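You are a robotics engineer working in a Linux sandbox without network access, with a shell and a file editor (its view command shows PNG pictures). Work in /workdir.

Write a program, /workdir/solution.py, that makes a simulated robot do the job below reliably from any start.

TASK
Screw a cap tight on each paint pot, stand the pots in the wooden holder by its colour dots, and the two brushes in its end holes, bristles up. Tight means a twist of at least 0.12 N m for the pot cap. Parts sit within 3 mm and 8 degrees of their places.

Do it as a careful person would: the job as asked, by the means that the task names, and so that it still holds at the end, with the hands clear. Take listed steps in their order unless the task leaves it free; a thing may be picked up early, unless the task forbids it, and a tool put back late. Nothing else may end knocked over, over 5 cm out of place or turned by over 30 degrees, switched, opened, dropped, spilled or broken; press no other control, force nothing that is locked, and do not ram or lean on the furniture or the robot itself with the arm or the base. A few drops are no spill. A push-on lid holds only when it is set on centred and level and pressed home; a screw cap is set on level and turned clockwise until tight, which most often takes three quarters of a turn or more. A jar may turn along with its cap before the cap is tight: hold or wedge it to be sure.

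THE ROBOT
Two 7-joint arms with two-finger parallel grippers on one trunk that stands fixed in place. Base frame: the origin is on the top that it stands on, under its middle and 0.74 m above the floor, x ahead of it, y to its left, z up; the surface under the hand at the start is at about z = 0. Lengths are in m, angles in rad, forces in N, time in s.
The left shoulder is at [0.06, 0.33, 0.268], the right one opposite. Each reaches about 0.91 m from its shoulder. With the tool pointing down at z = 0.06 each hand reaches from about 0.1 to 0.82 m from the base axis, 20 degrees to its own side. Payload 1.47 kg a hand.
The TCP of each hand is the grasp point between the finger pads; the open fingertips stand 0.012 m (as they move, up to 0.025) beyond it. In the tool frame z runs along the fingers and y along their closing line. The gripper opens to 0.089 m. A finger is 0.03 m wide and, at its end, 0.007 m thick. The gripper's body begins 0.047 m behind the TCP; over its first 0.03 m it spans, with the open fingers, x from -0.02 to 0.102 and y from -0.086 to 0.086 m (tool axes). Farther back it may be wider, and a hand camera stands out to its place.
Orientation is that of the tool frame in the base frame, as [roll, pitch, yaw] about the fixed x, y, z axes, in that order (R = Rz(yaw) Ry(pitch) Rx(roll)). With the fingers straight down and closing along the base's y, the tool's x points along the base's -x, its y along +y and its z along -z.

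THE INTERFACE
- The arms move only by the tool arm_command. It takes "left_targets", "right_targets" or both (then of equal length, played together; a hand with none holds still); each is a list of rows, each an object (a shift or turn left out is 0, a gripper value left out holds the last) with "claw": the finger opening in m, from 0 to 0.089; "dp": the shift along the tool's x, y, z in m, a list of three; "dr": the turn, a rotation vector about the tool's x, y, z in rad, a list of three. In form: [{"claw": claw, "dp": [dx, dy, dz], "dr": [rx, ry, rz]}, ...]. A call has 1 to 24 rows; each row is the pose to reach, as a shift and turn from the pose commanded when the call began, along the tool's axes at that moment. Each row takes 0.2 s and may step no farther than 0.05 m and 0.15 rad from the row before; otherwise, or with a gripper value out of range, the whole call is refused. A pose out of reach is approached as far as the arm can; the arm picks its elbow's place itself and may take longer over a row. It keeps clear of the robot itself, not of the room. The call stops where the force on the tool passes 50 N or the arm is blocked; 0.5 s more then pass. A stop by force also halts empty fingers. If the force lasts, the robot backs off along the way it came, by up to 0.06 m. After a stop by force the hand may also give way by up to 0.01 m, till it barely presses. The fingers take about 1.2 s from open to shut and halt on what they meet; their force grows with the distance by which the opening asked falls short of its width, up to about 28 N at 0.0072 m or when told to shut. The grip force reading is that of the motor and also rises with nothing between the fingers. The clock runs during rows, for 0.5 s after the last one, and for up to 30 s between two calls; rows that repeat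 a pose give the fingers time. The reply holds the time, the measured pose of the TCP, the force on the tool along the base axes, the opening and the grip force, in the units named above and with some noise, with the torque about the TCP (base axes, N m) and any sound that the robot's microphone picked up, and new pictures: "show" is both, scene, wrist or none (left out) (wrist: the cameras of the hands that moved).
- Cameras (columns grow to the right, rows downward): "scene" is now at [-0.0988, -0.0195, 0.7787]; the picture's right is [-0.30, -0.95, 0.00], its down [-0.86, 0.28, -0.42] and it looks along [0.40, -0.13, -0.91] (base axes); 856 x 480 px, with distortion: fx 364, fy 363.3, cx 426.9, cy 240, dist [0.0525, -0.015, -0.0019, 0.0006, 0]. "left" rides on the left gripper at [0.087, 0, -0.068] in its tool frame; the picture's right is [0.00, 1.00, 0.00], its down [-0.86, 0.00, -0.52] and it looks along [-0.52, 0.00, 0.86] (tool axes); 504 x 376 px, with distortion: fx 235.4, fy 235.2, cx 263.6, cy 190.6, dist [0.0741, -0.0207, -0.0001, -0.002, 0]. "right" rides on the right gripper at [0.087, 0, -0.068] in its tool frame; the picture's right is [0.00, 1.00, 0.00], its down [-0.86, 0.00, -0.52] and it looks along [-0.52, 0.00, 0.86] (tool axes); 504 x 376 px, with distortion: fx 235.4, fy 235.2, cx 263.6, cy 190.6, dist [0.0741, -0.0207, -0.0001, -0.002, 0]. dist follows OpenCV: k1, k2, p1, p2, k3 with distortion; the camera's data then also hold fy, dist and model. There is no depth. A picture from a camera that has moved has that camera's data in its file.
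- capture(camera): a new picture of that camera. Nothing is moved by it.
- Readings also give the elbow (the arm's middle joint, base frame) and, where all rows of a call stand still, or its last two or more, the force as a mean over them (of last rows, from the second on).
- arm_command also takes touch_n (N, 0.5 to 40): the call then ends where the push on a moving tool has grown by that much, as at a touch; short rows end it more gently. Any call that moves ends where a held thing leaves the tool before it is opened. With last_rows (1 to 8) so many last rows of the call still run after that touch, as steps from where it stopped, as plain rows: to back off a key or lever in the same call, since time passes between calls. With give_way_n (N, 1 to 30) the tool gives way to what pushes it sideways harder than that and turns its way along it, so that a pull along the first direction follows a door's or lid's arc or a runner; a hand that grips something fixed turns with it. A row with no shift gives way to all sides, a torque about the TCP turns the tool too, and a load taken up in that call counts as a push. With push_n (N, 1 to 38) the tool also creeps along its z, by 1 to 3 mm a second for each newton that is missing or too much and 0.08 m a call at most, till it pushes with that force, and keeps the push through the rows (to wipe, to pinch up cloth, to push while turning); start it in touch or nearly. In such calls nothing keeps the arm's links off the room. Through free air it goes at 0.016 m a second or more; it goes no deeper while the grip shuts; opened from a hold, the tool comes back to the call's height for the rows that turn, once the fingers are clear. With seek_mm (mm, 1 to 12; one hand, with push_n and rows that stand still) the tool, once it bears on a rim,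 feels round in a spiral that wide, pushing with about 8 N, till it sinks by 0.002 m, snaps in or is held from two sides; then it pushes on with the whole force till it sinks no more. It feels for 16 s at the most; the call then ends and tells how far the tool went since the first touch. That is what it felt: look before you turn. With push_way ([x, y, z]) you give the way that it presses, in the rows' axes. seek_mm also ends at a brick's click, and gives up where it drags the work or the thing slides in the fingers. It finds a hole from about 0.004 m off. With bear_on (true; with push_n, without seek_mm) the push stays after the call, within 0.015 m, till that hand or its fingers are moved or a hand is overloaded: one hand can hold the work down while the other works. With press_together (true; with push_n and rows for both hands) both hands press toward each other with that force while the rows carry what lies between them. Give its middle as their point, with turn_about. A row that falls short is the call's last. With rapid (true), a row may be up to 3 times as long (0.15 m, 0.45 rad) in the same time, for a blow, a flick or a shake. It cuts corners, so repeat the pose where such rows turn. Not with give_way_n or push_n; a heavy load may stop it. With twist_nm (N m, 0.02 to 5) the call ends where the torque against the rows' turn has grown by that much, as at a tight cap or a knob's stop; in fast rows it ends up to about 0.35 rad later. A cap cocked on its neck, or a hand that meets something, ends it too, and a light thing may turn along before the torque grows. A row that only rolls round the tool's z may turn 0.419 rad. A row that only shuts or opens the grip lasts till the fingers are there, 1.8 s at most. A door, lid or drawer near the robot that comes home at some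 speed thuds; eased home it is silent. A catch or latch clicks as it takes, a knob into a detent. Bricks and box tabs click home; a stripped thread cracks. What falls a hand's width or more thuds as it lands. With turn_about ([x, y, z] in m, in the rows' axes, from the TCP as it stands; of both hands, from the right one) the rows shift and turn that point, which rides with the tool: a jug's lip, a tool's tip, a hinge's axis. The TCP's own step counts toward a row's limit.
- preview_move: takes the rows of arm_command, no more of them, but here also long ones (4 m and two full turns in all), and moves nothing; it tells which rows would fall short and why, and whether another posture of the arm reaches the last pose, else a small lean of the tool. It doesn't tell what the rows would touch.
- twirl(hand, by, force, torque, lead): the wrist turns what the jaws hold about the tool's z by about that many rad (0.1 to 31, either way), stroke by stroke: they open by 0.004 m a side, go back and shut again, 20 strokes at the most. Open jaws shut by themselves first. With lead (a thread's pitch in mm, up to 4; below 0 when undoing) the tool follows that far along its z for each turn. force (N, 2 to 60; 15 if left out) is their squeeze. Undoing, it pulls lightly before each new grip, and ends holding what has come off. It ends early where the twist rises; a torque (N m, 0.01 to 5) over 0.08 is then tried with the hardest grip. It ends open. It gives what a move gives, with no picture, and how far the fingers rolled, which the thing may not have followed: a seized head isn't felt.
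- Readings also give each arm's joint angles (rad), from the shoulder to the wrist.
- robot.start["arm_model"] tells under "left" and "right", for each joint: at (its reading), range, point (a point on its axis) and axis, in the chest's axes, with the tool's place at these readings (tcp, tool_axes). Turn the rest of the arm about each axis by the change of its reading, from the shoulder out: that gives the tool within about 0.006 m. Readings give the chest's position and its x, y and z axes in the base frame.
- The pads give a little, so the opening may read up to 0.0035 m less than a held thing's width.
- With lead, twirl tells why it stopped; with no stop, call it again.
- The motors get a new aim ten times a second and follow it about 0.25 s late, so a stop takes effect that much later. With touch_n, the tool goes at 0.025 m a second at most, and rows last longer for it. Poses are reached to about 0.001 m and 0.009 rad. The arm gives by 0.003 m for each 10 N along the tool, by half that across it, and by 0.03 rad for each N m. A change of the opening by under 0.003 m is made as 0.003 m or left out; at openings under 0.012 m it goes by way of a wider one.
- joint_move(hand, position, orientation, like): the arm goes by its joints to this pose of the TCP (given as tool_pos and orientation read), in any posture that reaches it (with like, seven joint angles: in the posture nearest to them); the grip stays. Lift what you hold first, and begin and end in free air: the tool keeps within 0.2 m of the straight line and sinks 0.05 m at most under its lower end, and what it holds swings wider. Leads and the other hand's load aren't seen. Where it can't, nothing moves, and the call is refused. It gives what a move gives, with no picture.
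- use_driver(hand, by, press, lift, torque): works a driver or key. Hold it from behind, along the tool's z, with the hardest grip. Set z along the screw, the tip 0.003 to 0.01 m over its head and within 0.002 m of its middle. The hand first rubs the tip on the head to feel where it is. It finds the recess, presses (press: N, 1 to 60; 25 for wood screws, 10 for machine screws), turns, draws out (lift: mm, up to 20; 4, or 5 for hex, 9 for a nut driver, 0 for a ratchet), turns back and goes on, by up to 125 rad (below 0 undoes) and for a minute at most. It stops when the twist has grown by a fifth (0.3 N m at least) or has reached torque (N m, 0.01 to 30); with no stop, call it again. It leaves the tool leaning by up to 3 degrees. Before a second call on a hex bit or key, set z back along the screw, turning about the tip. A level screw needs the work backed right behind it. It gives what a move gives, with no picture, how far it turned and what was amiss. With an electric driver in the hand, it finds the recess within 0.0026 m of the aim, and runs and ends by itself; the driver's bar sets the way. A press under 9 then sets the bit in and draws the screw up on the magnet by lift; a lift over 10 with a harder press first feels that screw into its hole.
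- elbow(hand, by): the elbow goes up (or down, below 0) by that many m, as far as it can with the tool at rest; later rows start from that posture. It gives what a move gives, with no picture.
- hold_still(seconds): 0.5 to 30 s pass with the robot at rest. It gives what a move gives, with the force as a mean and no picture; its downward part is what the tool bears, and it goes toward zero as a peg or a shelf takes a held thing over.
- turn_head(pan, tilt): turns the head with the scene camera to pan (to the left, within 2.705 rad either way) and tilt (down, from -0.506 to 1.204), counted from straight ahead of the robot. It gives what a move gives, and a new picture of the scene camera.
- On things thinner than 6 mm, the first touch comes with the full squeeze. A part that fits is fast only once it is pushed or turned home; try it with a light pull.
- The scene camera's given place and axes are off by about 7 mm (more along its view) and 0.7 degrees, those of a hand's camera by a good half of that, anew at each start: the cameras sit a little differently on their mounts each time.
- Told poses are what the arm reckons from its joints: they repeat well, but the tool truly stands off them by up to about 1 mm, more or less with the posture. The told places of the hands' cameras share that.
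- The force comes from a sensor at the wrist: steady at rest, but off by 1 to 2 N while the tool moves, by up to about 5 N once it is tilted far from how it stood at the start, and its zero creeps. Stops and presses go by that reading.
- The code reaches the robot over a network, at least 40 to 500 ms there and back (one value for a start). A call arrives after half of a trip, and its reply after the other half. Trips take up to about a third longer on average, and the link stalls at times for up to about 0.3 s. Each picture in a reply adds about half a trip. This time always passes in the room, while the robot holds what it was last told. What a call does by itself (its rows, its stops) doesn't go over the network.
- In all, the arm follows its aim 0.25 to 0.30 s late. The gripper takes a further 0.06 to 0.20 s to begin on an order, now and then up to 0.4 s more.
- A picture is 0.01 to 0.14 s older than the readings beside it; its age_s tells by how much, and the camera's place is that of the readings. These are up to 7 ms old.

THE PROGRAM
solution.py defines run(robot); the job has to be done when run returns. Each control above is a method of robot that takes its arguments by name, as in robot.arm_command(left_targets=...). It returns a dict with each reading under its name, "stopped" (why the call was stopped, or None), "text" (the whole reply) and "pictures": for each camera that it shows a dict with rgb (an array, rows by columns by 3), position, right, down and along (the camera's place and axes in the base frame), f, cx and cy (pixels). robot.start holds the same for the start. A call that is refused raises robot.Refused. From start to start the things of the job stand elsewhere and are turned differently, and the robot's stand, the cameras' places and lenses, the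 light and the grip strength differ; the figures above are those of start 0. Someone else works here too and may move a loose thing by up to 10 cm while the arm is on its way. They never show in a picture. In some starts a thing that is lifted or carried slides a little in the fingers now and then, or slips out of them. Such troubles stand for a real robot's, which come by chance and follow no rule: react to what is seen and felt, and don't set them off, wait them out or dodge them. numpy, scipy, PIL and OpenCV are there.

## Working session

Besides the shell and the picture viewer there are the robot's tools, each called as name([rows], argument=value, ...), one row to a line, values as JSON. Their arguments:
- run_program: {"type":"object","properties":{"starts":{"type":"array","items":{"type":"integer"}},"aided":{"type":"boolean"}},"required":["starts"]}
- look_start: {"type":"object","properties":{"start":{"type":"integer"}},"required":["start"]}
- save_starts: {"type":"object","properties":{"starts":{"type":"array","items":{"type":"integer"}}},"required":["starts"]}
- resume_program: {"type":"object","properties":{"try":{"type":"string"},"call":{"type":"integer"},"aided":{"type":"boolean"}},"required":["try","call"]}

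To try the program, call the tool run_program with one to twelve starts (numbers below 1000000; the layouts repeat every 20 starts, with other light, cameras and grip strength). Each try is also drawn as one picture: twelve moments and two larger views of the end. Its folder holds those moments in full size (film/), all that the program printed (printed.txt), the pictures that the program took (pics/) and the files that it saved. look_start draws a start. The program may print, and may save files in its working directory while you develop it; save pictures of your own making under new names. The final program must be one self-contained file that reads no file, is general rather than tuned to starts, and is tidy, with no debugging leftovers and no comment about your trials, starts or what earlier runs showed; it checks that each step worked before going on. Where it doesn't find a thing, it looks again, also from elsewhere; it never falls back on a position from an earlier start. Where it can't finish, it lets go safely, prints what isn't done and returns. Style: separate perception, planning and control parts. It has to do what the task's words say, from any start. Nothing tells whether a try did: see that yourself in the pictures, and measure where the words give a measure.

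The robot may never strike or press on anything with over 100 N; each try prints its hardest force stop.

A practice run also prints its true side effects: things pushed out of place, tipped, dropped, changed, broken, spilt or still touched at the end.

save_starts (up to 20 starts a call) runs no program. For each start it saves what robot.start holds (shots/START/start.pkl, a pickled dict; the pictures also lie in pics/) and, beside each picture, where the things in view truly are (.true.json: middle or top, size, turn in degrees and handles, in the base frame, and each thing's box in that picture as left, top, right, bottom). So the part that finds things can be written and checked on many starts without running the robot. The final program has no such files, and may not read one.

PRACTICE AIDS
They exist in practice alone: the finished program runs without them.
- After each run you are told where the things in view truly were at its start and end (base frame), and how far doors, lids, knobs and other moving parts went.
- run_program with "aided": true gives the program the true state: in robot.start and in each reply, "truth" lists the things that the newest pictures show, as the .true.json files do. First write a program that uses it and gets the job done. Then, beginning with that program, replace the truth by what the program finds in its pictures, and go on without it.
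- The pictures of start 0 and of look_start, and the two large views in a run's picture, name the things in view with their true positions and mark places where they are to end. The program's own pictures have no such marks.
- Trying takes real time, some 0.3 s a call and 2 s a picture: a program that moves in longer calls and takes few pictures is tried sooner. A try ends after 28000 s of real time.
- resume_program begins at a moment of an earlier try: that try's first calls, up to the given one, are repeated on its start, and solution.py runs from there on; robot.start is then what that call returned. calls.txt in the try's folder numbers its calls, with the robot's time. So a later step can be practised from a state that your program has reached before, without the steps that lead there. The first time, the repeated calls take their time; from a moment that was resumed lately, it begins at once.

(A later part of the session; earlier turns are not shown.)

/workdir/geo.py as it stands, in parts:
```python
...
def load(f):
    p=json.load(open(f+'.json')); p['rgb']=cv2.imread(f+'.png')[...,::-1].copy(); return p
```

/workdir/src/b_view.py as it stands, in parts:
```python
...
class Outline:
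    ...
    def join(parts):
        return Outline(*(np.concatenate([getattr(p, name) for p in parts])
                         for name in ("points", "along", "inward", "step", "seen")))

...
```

```bash
cd /workdir && cat dev2.py && cat kin.py && cat devlib.py && cat geo.py && cat mont.py && cat t_hold.py
```

```text
import numpy as np, pickle, time
from scipy.spatial.transform import Rotation as Rot
from kin import Kin, rodr
from devlib import tip, near, truth, extra
np.set_printoptions(precision=4,suppress=True,linewidth=170)
def rv(R): return Rot.from_matrix(R).as_rotvec()
def Rz(a): return rodr([0,0,a])
def hand(cam,lean=0.0):
    """camera side toward azimuth cam; lean>0 lifts the camera side (fingers point toward the camera's azimuth)"""
    return Rz(cam)@rodr([0,-lean,0])@np.diag([1.,-1,-1])
class Rig:
    def __init__(s,robot):
        s.robot=robot; s.r=robot.start; s.left=Arm(s,'left'); s.right=Arm(s,'right')
class Arm:
    def __init__(s,rig,h):
        s.rig=rig;s.h=h;s.robot=rig.robot; s.sync()
    def get(s,k): return np.array(s.rig.r[s.h+'_'+k],float)
    @property
    def p(s): return s.get('tool_pos')
    @property
    def R(s): return Rot.from_euler('xyz',s.get('orientation')).as_matrix()
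    def sync(s): s.ap,s.aR=s.p,s.R
    def send(s,poses,claw=None,tag='',**kw):
        for i in range(0,len(poses),24):
            rows=[{'dp':(s.aR.T@(p-s.ap)).tolist(),'dr':rv(s.aR.T@R).tolist()} for p,R in poses[i:i+24]]
            if claw is not None:
                for r in rows:r['claw']=claw
            s.rig.r=r=s.robot.arm_command(**{s.h+'_targets':rows},**kw)
            if r['stopped'] or 'out of reach' in r['text']:
                s.sync(); s.log(tag); extra(r); return False
            s.ap,s.aR=poses[i:i+24][-1]
        s.log(tag); return True
    def path(s,p,R=None,step=0.04,astep=0.14):
        p=np.array(p,float); R=s.aR if R is None else R
        d=p-s.ap; w=rv(R@s.aR.T)
        n=max(1,int(np.ceil(max(np.linalg.norm(d)/step,np.linalg.norm(w)/astep))))
        return [(s.ap+d*(i+1)/n,rodr(w*(i+1)/n)@s.aR) for i in range(n)]
    def go(s,p,R=None,step=0.04,astep=0.14,**kw):
        return s.send(s.path(p,R,step,astep),**kw)
    def grip(s,w,**kw):
        s.rig.r=s.robot.arm_command(**{s.h+'_targets':[{'claw':w}]},**kw); s.log('grip')
    def jmove(s,p,R,like=None):
        kw={} if like is None else {'like':list(map(float,like))}
        s.rig.r=s.robot.joint_move(hand=s.h,position=list(map(float,p)),orientation=Rot.from_matrix(R).as_euler('xyz').tolist(),**kw)
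        s.ap,s.aR=np.array(p,float),R; s.log('jmove'); extra(s.rig.r)
    def log(s,t=''):
        r=s.rig.r;h=s.h
        print(f"{t:6s}{h[0]} t{r['time']:.1f}",s.p,'e',np.round((s.p-s.ap)*1e3,1),np.round(rv(s.R@s.aR.T)*1e3),'F',r[h+'_wrist_force'],'M',r[h+'_moment'],'w',r[h+'_grip_width'],r[h+'_finger_force'],'q',np.round(r[h+'_joint angles'],2))
def st(r,pot):
    c=near(r,'cap',pot);p=near(r,'paint pot',pot)
    if c and p: print('     cap',c['centre'],c['yaw'],c['tilt'],'pot',p['centre'],p['yaw'],p['tilt'],'rel',(c['yaw']-p['yaw'])%360)
import numpy as np, pickle
from scipy.spatial.transform import Rotation as Rot
def rodr(v):
    v=np.asarray(v,float); a=np.linalg.norm(v)
    if a<1e-12: return np.eye(3)
    k=v/a; K=np.array([[0,-k[2],k[1]],[k[2],0,-k[0]],[-k[1],k[0],0]])
    return np.eye(3)+np.sin(a)*K+(1-np.cos(a))*K@K
class Kin:
    def __init__(s,start,h):
        m=start['arm_model'][h]; c=np.array(start['chest position'])
        s.at=np.array(m['at']); s.rng=np.array(m['range']); s.pt=np.array(m['point'])+c
        s.ax=np.array(m['axis']); s.ax/=np.linalg.norm(s.ax,axis=1)[:,None]
        s.tcp=np.array(m['tcp'])+c; s.R=np.array(m['tool_axes']).T
    def fk(s,q):
        R=np.eye(3);t=np.zeros(3);P=[];A=[]
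        for i in range(7):
            p=R@s.pt[i]+t;a=R@s.ax[i];P.append(p);A.append(a)
            Q=rodr(a*(q[i]-s.at[i]));R=Q@R;t=Q@(t-p)+p
        return R@s.tcp+t,R@s.R,np.array(P),np.array(A)
    def ik(s,p,R,q0,rest=None,it=150):
        q=np.array(q0,float)
        for _ in range(it):
            x,Q,P,A=s.fk(q)
            e=np.r_[p-x,0.3*Rot.from_matrix(R@Q.T).as_rotvec()]
            J=np.vstack([np.cross(A,x-P).T,0.3*A.T])
            Ji=J.T@np.linalg.inv(J@J.T+1e-4*np.eye(6))
            dq=Ji@e
            n=np.zeros(7); n[2]=-q[2]; n[4]=-q[4]
            dq+=0.2*(np.eye(7)-Ji@J)@n
            dq*=min(1,0.3/max(1e-9,np.abs(dq).max()))
            q=np.clip(q+dq,s.rng[:,0]+0.02,s.rng[:,1]-0.02)
            if np.abs(dq).max()<1e-4: break
        return q,np.linalg.norm(e)
import numpy as np, pickle
from scipy.spatial.transform import Rotation as Rot
def pose(r,h):
    return np.array(r[h+'_tool_pos'],float), Rot.from_euler('xyz',r[h+'_orientation']).as_matrix()
def down(yaw=0.0,tilt=0.0):
    # tilt>0: fingers point forward (away from camera side)
    return Rot.from_euler('z',yaw).as_matrix()@Rot.from_euler('y',-tilt).as_matrix()@np.diag([-1.,1,-1])
class A:
    def __init__(s,robot):
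        s.robot=robot; s.r=robot.start
    def rows(s,h,p,R,step=0.045,astep=0.14,claw=None):
        p0,R0=pose(s.r,h)
        dp=R0.T@(np.array(p)-p0); dr=Rot.from_matrix(R0.T@R).as_rotvec()
        n=max(1,int(np.ceil(max(np.linalg.norm(dp)/step,np.linalg.norm(dr)/astep))))
        rows=[{'dp':list(map(float,dp*(i+1)/n)),'dr':list(map(float,dr*(i+1)/n))} for i in range(n)]
        if claw is not None:
            for r in rows: r['claw']=claw
        return rows
    def go(s,h,p,R=None,step=0.045,astep=0.14,claw=None,**kw):
        if R is None: R=pose(s.r,h)[1]
        while True:
            rows=s.rows(h,p,R,step,astep,claw)
            last=len(rows)<=24
            k=dict(kw)
            if not last: k.pop('show',None)
            s.r=s.robot.arm_command(**{h+'_targets':rows[:24]},**k)
            if last or s.r['stopped'] or 'out of reach' in s.r['text']: break
        s.log(h,'go')
        return s.r
    def grip(s,h,w,**kw):
        s.r=s.robot.arm_command(**{h+'_targets':[{'claw':w}]},**kw)
        s.log(h,'grip %.4f'%w)
        return s.r
    def log(s,h,t):
        r=s.r
        print(t,h,'t',r['time'],r[h+'_tool_pos'],r[h+'_orientation'],'F',r[h+'_wrist_force'],'M',r[h+'_moment'],'w',r[h+'_grip_width'],r[h+'_finger_force'],r['stopped'] or '')
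def tip(w):
    y=0.035465-(0.0888-w)/2
    return 0.012+np.sqrt(0.055**2-y*y)-0.042039
def truth(r,name=None):
    t=r.get('truth')
    if isinstance(t,dict): t=t.get('things',t)
    return [x for x in t if name is None or name in x['name']]
def near(r,name,xy):
    t=truth(r,name)
    if not t: return None
    return min(t,key=lambda x:np.hypot(x['centre'][0]-xy[0],x['centre'][1]-xy[1]))
def show(r,name,xy):
    x=near(r,name,xy)
    print('   TRUE',{k:v for k,v in x.items() if k not in('box','size')} if x else None)
def extra(r):
    skip=('left_','right_','chest','head pan','time')
    print('   TEXT',[l for l in r['text'].split('\n') if not l.startswith(skip)])

def fine(a,h,p,R,n=2,**kw):
    a.go(h,p,R,**kw)
def pickcap(a,h,cap,R,z=0.002):
    for i in range(3):
        a.go(h,[*cap,0.10],R,claw=0.055,show='wrist')
        c=np.array(near(a.r,'cap',cap)['centre'][:2])
        if np.linalg.norm(c-cap)<0.003:
            a.go(h,[*cap,0.06],R,claw=0.055,show='wrist')
            c=np.array(near(a.r,'cap',cap)['centre'][:2])
            if np.linalg.norm(c-cap)<0.003: break
        cap=c
    a.go(h,[*cap,0.009+z+tip(0.034)],R,step=0.02)
    a.grip(h,0.0,show='wrist'); extra(a.r)
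    a.go(h,[*cap,0.12],R,show='wrist'); show(a.r,'cap',cap)
def look(a,h,pot):
    r=a.robot.capture(camera=h); show(r,'cap',pot); show(r,'paint pot',pot); return r
import numpy as np,cv2,json
def K(p): return np.array([[p['f'],0,p['cx']],[0,p['fy'],p['cy']],[0,0,1]])
def ray(p,u,v):
    x,y=cv2.undistortPoints(np.array([[[u,v]]],float),K(p),np.array(p['dist'],float))[0,0]
    return np.array(p['position']),x*np.array(p['right'])+y*np.array(p['down'])+np.array(p['along'])
def onz(p,u,v,z):
    o,r=ray(p,u,v); return o+r*(z-o[2])/r[2]
def proj(p,X):
    X=np.asarray(X,float); R=np.array([p['right'],p['down'],p['along']]); c=(X-p['position'])@R.T
    x,y=c[...,0]/c[...,2],c[...,1]/c[...,2]; k1,k2,p1,p2,k3=p['dist']; r2=x*x+y*y; g=1+k1*r2+k2*r2*r2
    return np.stack([p['f']*(x*g+2*p1*x*y+p2*(r2+2*x*x))+p['cx'],p['fy']*(y*g+p1*(r2+2*y*y)+2*p2*x*y)+p['cy']],-1)
def ortho(p,z,x0,x1,y0,y1,res):
    xs=np.arange(x1,x0,-res);ys=np.arange(y1,y0,-res)
    X=np.stack([*np.meshgrid(xs,ys,indexing='ij'),np.full((len(xs),len(ys)),z)],-1)
    uv=proj(p,X).astype(np.float32)
    return cv2.remap(p['rgb'],uv[...,0],uv[...,1],cv2.INTER_CUBIC)
def load(f):
    p=json.load(open(f+'.json')); p['rgb']=cv2.imread(f+'.png')[...,::-1].copy(); return p
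import sys,cv2,numpy as np,os
def mont(files,out,cols=3,scale=1.0,crop=None):
    ims=[]
    for f in files:
        im=cv2.imread(f) if isinstance(f,str) else f
        if crop: im=im[crop[1]:crop[3],crop[0]:crop[2]]
        im=cv2.resize(im,None,fx=scale,fy=scale,interpolation=cv2.INTER_CUBIC if scale>1 else cv2.INTER_AREA)
        if isinstance(f,str): cv2.putText(im,os.path.basename(f)[:-4],(3,14),0,0.5,(0,255,255),1)
        ims.append(im)
    h=max(i.shape[0] for i in ims);w=max(i.shape[1] for i in ims)
    ims=[cv2.copyMakeBorder(i,0,h-i.shape[0],0,w-i.shape[1],0) for i in ims]
    while len(ims)%cols: ims.append(np.zeros_like(ims[0]))
    cv2.imwrite(out,np.vstack([np.hstack(ims[i:i+cols]) for i in range(0,len(ims),cols)]))
if __name__=='__main__':
    mont(sys.argv[4:],sys.argv[1],int(sys.argv[2]),float(sys.argv[3]))
exec(open('src/a_base.py').read()+open('src/b_view.py').read())
import geo,glob
np.set_printoptions(precision=2,suppress=True,linewidth=200)
DOTS=np.array([[230,190,40],[220,100,50],[160,40,45],[220,60,110],[50,70,160],[90,55,45]],float); WOOD=np.array([190,160,115.])
def outline(c,yaw,g):
    Rh,pitch,ox,dx,Rd,ey,ex,Re,L,W=g
    u,v=heading(yaw),heading(yaw+math.pi/2)
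    parts=[]
    for i in range(6):
        y=(2.5-i)*pitch
        parts.append(circle(c+u*ox+v*y,UP,Rh,[-1,-1,-1],32))
        parts.append(circle(c+u*dx+v*y,UP,Rd,DOTS[i]-WOOD,16))
    for s in (1,-1):
        parts.append(circle(c+u*ex+s*v*ey,UP,Re,[-1,-1,-1],16))
        parts.append(segment(c+s*u*W/2+v*L/2,c+s*u*W/2-v*L/2,-s*u,[1,.6,.2],40))
        parts.append(segment(c+s*v*L/2+u*W/2,c+s*v*L/2-u*W/2,-s*v,[1,.6,.2],10))
    return Outline.join(parts)
g0=[0.017,0.042,0.007,-0.0225,0.008,0.148,0.007,0.0065,0.33,0.068]
for name,files,c in [('s9',['runs/009_start9/pics/%03d_right'%i for i in (67,68,71,75,81)]+['runs/005_start9/pics/%03d_right'%i for i in (0,2,6,7,12,18)],[0.357,-0.075]),
  ('s0',['runs/003_start0/pics/%03d_right'%i for i in (0,2,5,6,8,9,10,14)],[0.307,-0.125])]:
    vs=[View(geo.load(f)) for f in files]
    def model(x):
        o=outline(x[6:9],x[9],x[10:]); return [(v.remounted(x[:6]),o) for v in vs]
    x0=np.r_[np.zeros(6),c,0.033,0,g0]
    f=fit_outline(model,x0,np.r_[[0.003]*3,[0.006]*3,0.002,0.002,0.001,0.01,[1e-5]*10],(14,10,7,5,3))
    f=fit_outline(model,f.values,np.r_[[0.003]*3,[0.006]*3,0.002,0.002,0.001,0.01,[1e-3]*10],(3,2,1.5,1.5))
    print(name,f.values*1e3,f.support,f.error)
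    x=f.values
    for v in vs:
        vv=v.remounted(x[:6])
        h=fit_outline(lambda p:[(vv,outline(p[:3],p[3],x[10:]))],x[6:10],[0.003,0.003,0.003,0.01],(3,2,1.5))
        print('   ',(h.values-x[6:10])*1e3,round(h.support,2),h.count,round(h.error,2))
```

View /workdir/start0/pics/000_scene.png

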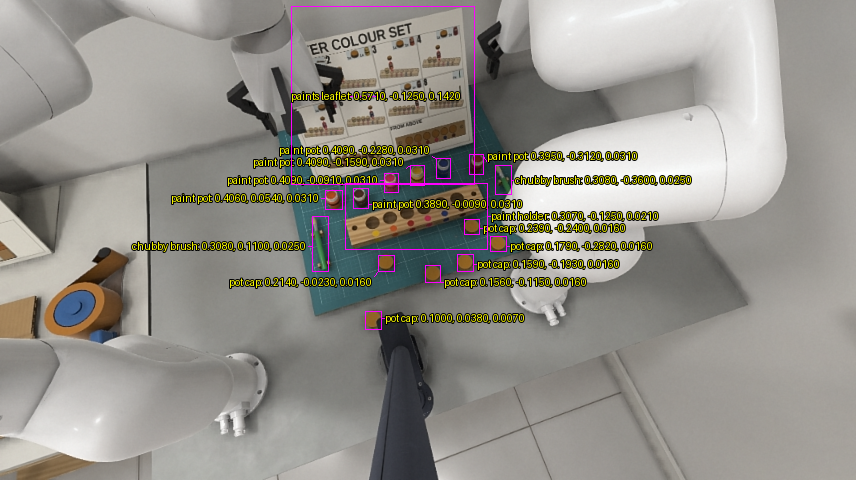

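```bash
cd /workdir && head -c 3200 dump.txt; echo; ls shots/0 shots/0/pics; cat shots/0/pics/*scene.true.json | head -c 1500; echo; ls runs runs/*/ | head -80
```

```text
== start 0 [0.3894, 0.0434, 0.3131] [0.4131, -0.3656, 0.2946] [-0.309, 1.133] [0.0001, -0.0, 0.2679] [0.609, -0.147, 0.099, 1.955, 0.014, 1.332, -2.438] [-0.977, -0.578, 0.688, 2.243, 0.361, 1.379, 2.697]
   chubby brush [0.308, -0.36, 0.025] [0.012, 0.012, 0.142] -90.0 90 [0.017, 0.032] 
   chubby brush [0.308, 0.11, 0.025] [0.012, 0.012, 0.142] -90.0 90 [0.017, 0.032] 
   paint holder [0.307, -0.125, 0.021] [0.33, 0.068, 0.024] -90.0 0 [0.009, 0.033] 
   paint pot [0.389, -0.009, 0.031] [0.032, 0.032, 0.044] -54.0 0 [0.009, 0.053] 
   paint pot [0.395, -0.312, 0.031] [0.032, 0.032, 0.044] 163.0 0 [0.009, 0.053] 
   paint pot [0.406, 0.054, 0.031] [0.032, 0.032, 0.044] 86.0 0 [0.009, 0.053] 
   paint pot [0.409, -0.228, 0.031] [0.032, 0.032, 0.044] -103.0 0 [0.009, 0.053] 
   paint pot [0.409, -0.159, 0.031] [0.032, 0.032, 0.044] -90.0 0 [0.009, 0.053] 
   paint pot [0.409, -0.091, 0.031] [0.032, 0.032, 0.044] -80.0 0 [0.009, 0.053] 
   paints leaflet [0.571, -0.125, 0.142] [0.42, 0.193, 0.265] -90.0 0 [0.009, 0.274] 
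   pot cap [0.1, 0.038, 0.007] [0.034, 0.034, 0.013] -102.0 0 [0.0, 0.013] 
   pot cap [0.156, -0.115, 0.016] [0.034, 0.034, 0.013] -64.0 0 [0.009, 0.022] 
   pot cap [0.159, -0.193, 0.016] [0.034, 0.034, 0.013] 94.0 0 [0.009, 0.022] 
   pot cap [0.179, -0.282, 0.016] [0.034, 0.034, 0.013] 6.0 0 [0.009, 0.022] 
   pot cap [0.214, -0.023, 0.016] [0.034, 0.034, 0.013] 130.0 0 [0.009, 0.022] 
   pot cap [0.239, -0.24, 0.016] [0.034, 0.034, 0.013] 5.0 0 [0.009, 0.022] 
== start 1 [0.3735, 0.1174, 0.3366] [0.3841, -0.2581, 0.3009] [0.023, 1.075] [0.0, -0.0002, 0.268] [1.063, -0.365, -0.38, 2.063, -0.136, 1.424, -2.416] [1.279, -0.778, -0.754, 2.272, -0.504, 1.499, -2.416]
   chubby brush [0.358, -0.31, 0.025] [0.012, 0.012, 0.142] -90.0 90 [0.017, 0.032] 
   chubby brush [0.358, 0.16, 0.025] [0.012, 0.012, 0.142] -90.0 90 [0.017, 0.032] 
   paint holder [0.357, -0.075, 0.021] [0.33, 0.068, 0.024] -90.0 0 [0.009, 0.033] 
   paint pot [0.425, -0.186, 0.031] [0.032, 0.032, 0.044] 108.0 0 [0.009, 0.053] 
   paint pot [0.438, 0.041, 0.031] [0.032, 0.032, 0.044] -74.0 0 [0.009, 0.053] 
   paint pot [0.459, -0.246, 0.031] [0.032, 0.032, 0.044] -97.0 0 [0.009, 0.053] 
   paint pot [0.459, -0.109, 0.031] [0.032, 0.032, 0.044] -90.0 0 [0.009, 0.053] 
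   paint pot [0.459, 0.096, 0.031] [0.032, 0.032, 0.044] -86.0 0 [0.009, 0.053] 
   paint pot [0.473, -0.056, 0.031] [0.032, 0.032, 0.044] -125.0 0 [0.009, 0.053] 
   paints project board [0.462, -0.075, 0.013] [0.56, 0.53, 0.026] -90.0 0 [0.0, 0.026] 
   pot cap [0.193, 0.132, 0.014] [0.034, 0.034, 0.013] -142.0 30 [-0.003, 0.032] 
   pot cap [0.205, -0.127, 0.016] [0.034, 0.034, 0.013] 169.0 0 [0.009, 0.022] 
   pot cap [0.206, -0.27, 0.016] [0.034, 0.034, 0.013] 15.0 0 [0.009, 0.022] 
   pot cap [0.219, -0.042, 0.016] [0.034, 0.034, 0.013] -93.0 0 [0.009, 0.022] 
   pot cap [0.253, 0.01, 0.016] [0.034, 0.034, 0.013] 84.0 0 [0.009, 0.022] 
   pot cap [0.273, -0.111, 0.016] [0.034, 0.034, 0.013] -141.0 0 [0.009, 0.022] 
== start 2 [0.4024, 0.2292, 0.273] [0.3775, -0.1016, 0.3259] [0.035, 1.045] [0.0, 0.0001, 0.2682] [0.641, -0.429, -0.3, 2.307, -0.131, 1.25, -2.733] [0.857, -0.304, -0.197, 2.063
shots/0:
pics
start.pkl

shots/0/pics:
000_left.json
000_left.png
000_left.true.json
000_right.json
000_right.png
000_right.true.json
000_scene.json
000_scene.png
000_scene.true.json
{"time_s": 0.0, "things": [{"name": "paint pot", "centre": [0.409, -0.159, 0.031], "size": [0.032, 0.032, 0.044], "yaw": -90.0, "tilt": 0, "foot_top_z": [0.009, 0.053], "box": [410, 165, 424, 185]}, {"name": "paint pot", "centre": [0.406, 0.054, 0.031], "size": [0.032, 0.032, 0.044], "yaw": 86.0, "tilt": 0, "foot_top_z": [0.009, 0.053], "box": [325, 190, 342, 209]}, {"name": "paint pot", "centre": [0.395, -0.312, 0.031], "size": [0.032, 0.032, 0.044], "yaw": 163.0, "tilt": 0, "foot_top_z": [0.009, 0.053], "box": [469, 154, 483, 174]}, {"name": "paint pot", "centre": [0.409, -0.091, 0.031], "size": [0.032, 0.032, 0.044], "yaw": -80.0, "tilt": 0, "foot_top_z": [0.009, 0.053], "box": [384, 173, 398, 192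]}, {"name": "paint pot", "centre": [0.409, -0.228, 0.031], "size": [0.032, 0.032, 0.044], "yaw": -103.0, "tilt": 0, "foot_top_z": [0.009, 0.053], "box": [436, 158, 450, 178]}, {"name": "paint pot", "centre": [0.389, -0.009, 0.031], "size": [0.032, 0.032, 0.044], "yaw": -54.0, "tilt": 0, "foot_top_z": [0.009, 0.053], "box": [353, 188, 368, 208]}, {"name": "chubby brush", "centre": [0.308, 0.11, 0.025], "size": [0.012, 0.012, 0.142], "yaw": -90.0, "tilt": 90, "foot_top_z": [0.017, 0.032], "box": [312, 216, 328, 271]}, {"name": "chubby brush", "centre": [0.308, -0.36, 0.025], "size": [0.012, 0.012, 0.142], "yaw": -90.0, "tilt": 90, "foot_top_z": [0.017, 0.032], "box": [495, 165, 511, 194]}, {"name": "pot cap", "centre": [0.1, 0.038, 0.007], "size": [0.034, 0.034, 0.013], "yaw": -102
runs:
002_start1
003_start0
004_start9
005_start9
006_start9
007_start9
008_start9
009_start9

runs/002_start1/:
pics

runs/003_start0/:
calls.txt
film
film.png
pics
printed.txt
solution.py

runs/004_start9/:
calls.txt
film
film.png
pics
printed.txt
solution.py

runs/005_start9/:
calls.txt
film
film.png
pics
printed.txt
solution.py

runs/006_start9/:
calls.txt
film
film.png
pics
printed.txt
solution.py

runs/007_start9/:
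calls.txt
film
film.png
pics
printed.txt
solution.py

runs/008_start9/:
calls.txt
film
film.png
pics
printed.txt
solution.py

runs/009_start9/:
calls.txt
film
film.png
pics
printed.txt
solution.py
```

```bash
cd /workdir && python3 - <<'E'
import json,glob,numpy as np
for s in range(20):
    t=json.load(open(glob.glob(f'shots/{s}/pics/*scene.true.json')[0]))
    if isinstance(t,dict): t=t.get('things',t)
    h=[x for x in t if 'holder' in x['name']][0]
    caps=[x for x in t if 'cap' in x['name']]
    pots=[x for x in t if 'paint pot' in x['name']]
    print(s,'H',h['centre'][:2],'caps',' '.join('(%.3f,%.3f%s)'%(c['centre'][0],c['centre'][1],(',t%d'%c['tilt'] if c['tilt']>3 else ('' if c['centre'][2]>0.012 else ',T'))) for c in caps))
    print('      pots',' '.join('(%.3f,%.3f)'%(c['centre'][0],c['centre'][1]) for c in sorted(pots,key=lambda c:-c['centre'][1])))
E
```

```text
0 H [0.307, -0.125] caps (0.100,0.038,T) (0.214,-0.023) (0.156,-0.115) (0.159,-0.193) (0.239,-0.240) (0.179,-0.282)
      pots (0.406,0.054) (0.389,-0.009) (0.409,-0.091) (0.409,-0.159) (0.409,-0.228) (0.395,-0.312)
1 H [0.357, -0.075] caps (0.193,0.132,t30) (0.253,0.010) (0.219,-0.042) (0.273,-0.111) (0.205,-0.127) (0.206,-0.270)
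      pots (0.459,0.096) (0.438,0.041) (0.473,-0.056) (0.459,-0.109) (0.425,-0.186) (0.459,-0.246)
2 H [0.357, -0.025] caps (0.216,0.144) (0.231,0.077) (0.289,-0.003) (0.291,-0.068) (0.241,-0.125) (0.282,-0.209)
      pots (0.459,0.146) (0.459,0.078) (0.485,0.018) (0.488,-0.050) (0.459,-0.128) (0.427,-0.190)Traceback (most recent call last):
  File "<stdin>", line 5, in <module>
IndexError: list index out of range
```

```bash
cd /workdir && python3 - <<'E'
import json,glob,numpy as np,pickle
out={}
for s in range(20):
    T={}
    for f in glob.glob(f'shots/{s}/pics/*.true.json'):
        for x in json.load(open(f))['things']:
            T[(x['name'],tuple(x['centre']))]=x
    t=list(T.values())
    out[s]=t
    h=[x for x in t if 'holder' in x['name']]
    caps=[x for x in t if 'cap' in x['name']]
    pots=[x for x in t if 'paint pot' in x['name']]
    print(s,'H',h[0]['centre'][:2] if h else None,'caps',' '.join('(%.3f,%.3f%s)'%(c['centre'][0],c['centre'][1],(',t%d'%c['tilt'] if c['tilt']>3 else ('' if c['centre'][2]>0.012 else ',T'))) for c in sorted(caps,key=lambda c:-c['centre'][1])))
    print('      pots',' '.join('(%.3f,%.3f)'%(c['centre'][0],c['centre'][1]) for c in sorted(pots,key=lambda c:-c['centre'][1])))
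pickle.dump(out,open('truth20.pkl','wb'))
E
python3 mont.py view/m.png 2 0.9 shots/3/pics/000_scene.png shots/4/pics/000_scene.png shots/7/pics/000_scene.png shots/12/pics/000_scene.png
```

```text
0 H [0.307, -0.125] caps (0.100,0.038,T) (0.214,-0.023) (0.156,-0.115) (0.159,-0.193) (0.239,-0.240) (0.179,-0.282)
      pots (0.406,0.054) (0.389,-0.009) (0.409,-0.091) (0.409,-0.159) (0.409,-0.228) (0.395,-0.312)
1 H [0.357, -0.075] caps (0.193,0.132,t30) (0.253,0.010) (0.219,-0.042) (0.273,-0.111) (0.205,-0.127) (0.206,-0.270)
      pots (0.459,0.096) (0.438,0.041) (0.473,-0.056) (0.459,-0.109) (0.425,-0.186) (0.459,-0.246)
2 H [0.357, -0.025] caps (0.216,0.144) (0.231,0.077) (0.289,-0.003) (0.291,-0.068) (0.241,-0.125) (0.282,-0.209)
      pots (0.459,0.146) (0.459,0.078) (0.485,0.018) (0.488,-0.050) (0.459,-0.128) (0.427,-0.190)
3 H None caps (0.137,0.168,t21) (0.133,0.019,t18) (0.204,0.009) (0.230,-0.051) (0.167,-0.079) (0.206,-0.195)
      pots (0.410,0.162) (0.414,0.092) (0.409,0.009) (0.409,-0.059) (0.409,-0.127) (0.382,-0.190)
4 H [0.357, -0.025] caps (0.193,0.189,t30) (0.233,0.079) (0.254,0.009) (0.188,-0.053,t22) (0.191,-0.161,t26) (0.231,-0.223)
      pots (0.448,0.143) (0.422,0.091) (0.431,0.011) (0.438,-0.055) (0.433,-0.129) (0.478,-0.242)
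5 H [0.357, -0.025] caps (0.255,0.193) (0.203,0.089) (0.282,0.056) (0.257,-0.059) (0.237,-0.134) (0.256,-0.195)
      pots (0.459,0.146) (0.471,0.088) (0.459,0.009) (0.459,-0.059) (0.459,-0.127) (0.433,-0.190)
6 H [0.357, -0.025] caps (0.154,0.212,T) (0.264,0.077) (0.287,0.008) (0.257,-0.059) (0.188,-0.106,t22) (0.241,-0.185)
      pots (0.434,0.122) (0.446,0.066) (0.459,0.009) (0.475,-0.072) (0.459,-0.128) (0.483,-0.226)
7 H [0.307, -0.125] caps (0.150,0.031) (0.181,-0.040) (0.239,-0.094) (0.138,-0.211,t21) (0.201,-0.232) (0.137,-0.270,t21)
      pots (0.381,0.049) (0.409,-0.022) (0.409,-0.091) (0.409,-0.159) (0.409,-0.227) (0.409,-0.296)
8 H [0.307, 0.025] caps (0.182,0.207) (0.142,0.128,t27) (0.239,0.080) (0.238,-0.017) (0.221,-0.129) (0.149,-0.158)
      pots (0.417,0.238) (0.440,0.133) (0.435,0.060) (0.379,-0.021) (0.409,-0.078) (0.435,-0.195)
9 H [0.357, -0.075] caps (0.240,0.132) (0.287,0.045) (0.216,-0.001) (0.257,-0.109) (0.265,-0.177) (0.221,-0.243)
      pots (0.481,0.125) (0.459,0.028) (0.459,-0.041) (0.459,-0.109) (0.459,-0.177) (0.459,-0.231)
10 H [0.357, -0.025] caps (0.285,0.142) (0.264,0.077) (0.192,0.052,t29) (0.192,-0.056,t29) (0.188,-0.168,t22) (0.243,-0.201)
      pots (0.480,0.133) (0.459,0.078) (0.427,0.007) (0.459,-0.059) (0.459,-0.127) (0.487,-0.224)
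11 H [0.357, -0.075] caps (0.203,0.120) (0.217,0.039) (0.192,-0.035,t29) (0.201,-0.112) (0.190,-0.211,t25) (0.189,-0.279,t24)
      pots (0.459,0.096) (0.459,0.028) (0.459,-0.041) (0.430,-0.101) (0.428,-0.170) (0.459,-0.246)
12 H [0.357, -0.125] caps (0.140,0.061,T) (0.240,-0.006) (0.235,-0.103) (0.220,-0.165) (0.188,-0.254,t21) (0.254,-0.343)
      pots (0.443,0.068) (0.459,-0.022) (0.491,-0.100) (0.482,-0.172) (0.459,-0.227) (0.427,-0.312)
13 H [0.357, -0.025] caps (0.204,0.162) (0.214,0.085) (0.278,0.040) (0.199,-0.048) (0.265,-0.127) (0.203,-0.147)
      pots (0.459,0.146) (0.459,0.078) (0.459,0.009) (0.459,-0.059) (0.468,-0.111) (0.444,-0.203)
14 H None caps (0.280,0.143) (0.243,0.071) (0.215,0.010) (0.232,-0.068) (0.265,-0.127) (0.201,-0.155)
      pots (0.444,0.129) (0.446,0.058) (0.451,-0.003) (0.459,-0.059) (0.479,-0.122) (0.475,-0.187)
15 H [0.357, -0.025] caps (0.227,0.179) (0.193,0.097,t31) (0.286,0.046) (0.231,-0.044) (0.188,-0.105,t22) (0.219,-0.234)
      pots (0.470,0.147) (0.459,0.078) (0.459,0.009) (0.459,-0.059) (0.486,-0.133) (0.488,-0.197)
16 H None caps (0.205,0.178) (0.214,0.077) (0.150,0.021) (0.234,-0.064) (0.215,-0.127) (0.184,-0.229)
      pots (0.409,0.146) (0.436,0.094) (0.408,0.038) (0.409,-0.059) (0.409,-0.127) (0.438,-0.201)
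17 H None caps (0.142,0.104,t28) (0.152,0.045) (0.210,0.026) (0.135,-0.042,t19) (0.142,-0.126,t27) (0.179,-0.196)
      pots (0.392,0.135) (0.409,0.078) (0.396,0.013) (0.424,-0.062) (0.439,-0.118) (0.375,-0.166)
18 H [0.307, -0.075] caps (0.157,0.117) (0.148,-0.003) (0.204,-0.041) (0.207,-0.109) (0.176,-0.185) (0.206,-0.245)
      pots (0.429,0.101) (0.409,0.028) (0.409,-0.041) (0.377,-0.118) (0.445,-0.135) (0.409,-0.246)
19 H None caps (0.109,0.130,T) (0.162,0.024) (0.134,-0.061,t18) (0.230,-0.108) (0.141,-0.167,t26) (0.156,-0.262)
      pots (0.424,0.112) (0.386,0.020) (0.375,-0.045) (0.409,-0.109) (0.409,-0.177) (0.420,-0.290)
```

View /workdir/view/m.png

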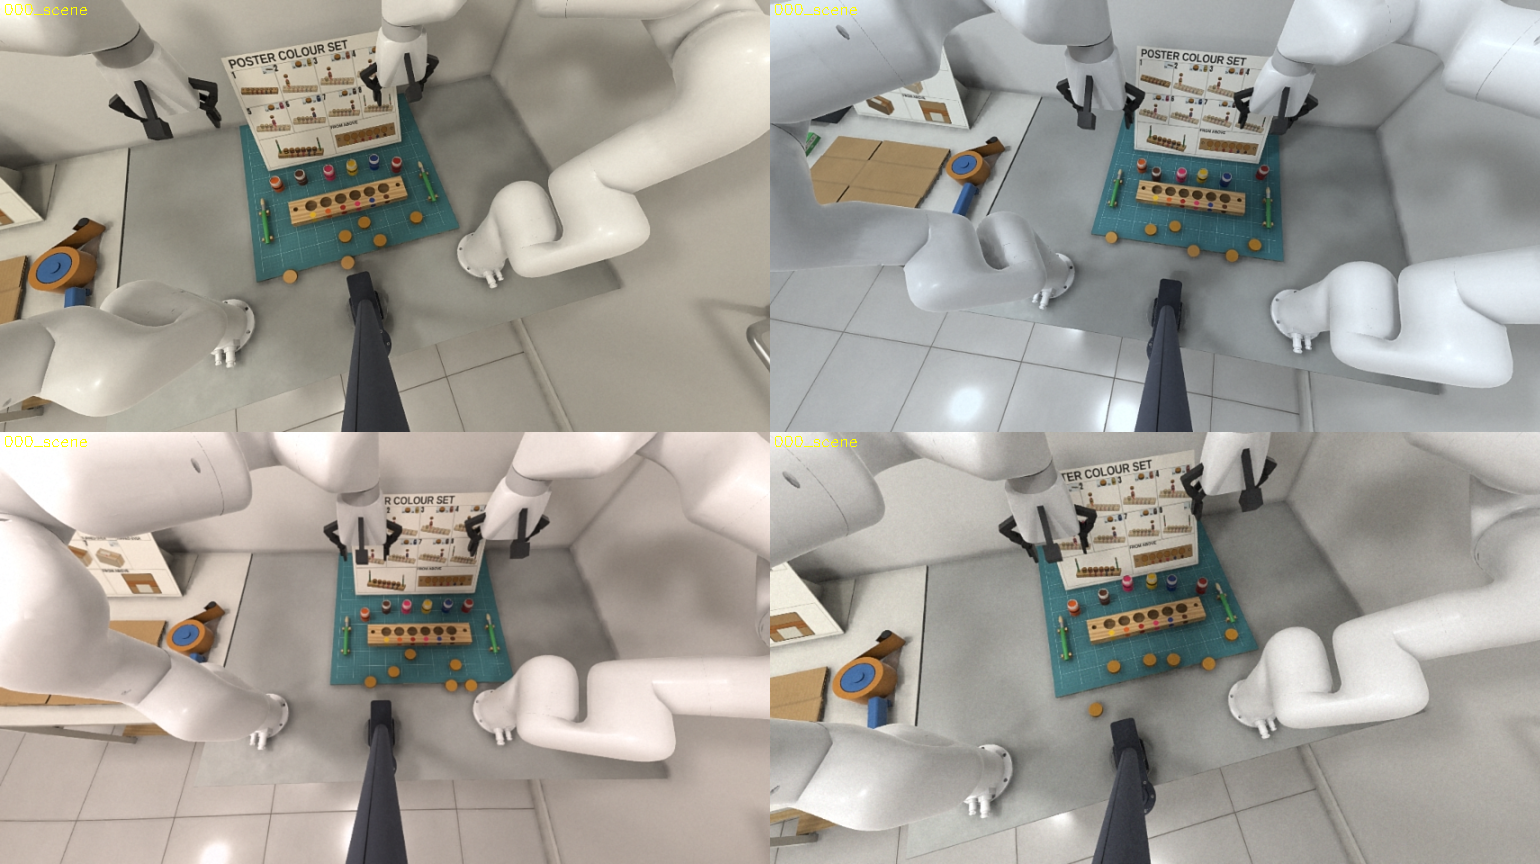

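```bash
cd /workdir && ls runs/003_start0/pics runs/005_start9/pics runs/009_start9/pics | grep png | tr '\n' ' '; python3 mont.py view/m.png 3 1.0 runs/003_start0/pics/0{02,05,06,08,10,14}_right.png runs/005_start9/pics/0{06,07,12}_right.png
```

```text
000_left.png 000_right.png 000_scene.png 002_right.png 002_scene.png 003_right.png 004_right.png 005_right.png 006_right.png 008_right.png 009_right.png 010_right.png 012_right.png 012_scene.png 013_right.png 014_right.png 015_right.png 016_right.png 000_left.png 000_right.png 000_scene.png 002_right.png 004_right.png 005_right.png 006_right.png 007_right.png 009_right.png 011_right.png 012_right.png 013_right.png 014_right.png 018_right.png 063_left.png 063_scene.png 067_right.png 068_right.png 068_scene.png 069_left.png 070_left.png 070_scene.png 071_right.png 072_right.png 073_right.png 074_right.png 075_right.png 077_right.png 078_right.png 079_right.png 080_right.png 081_right.png 
```

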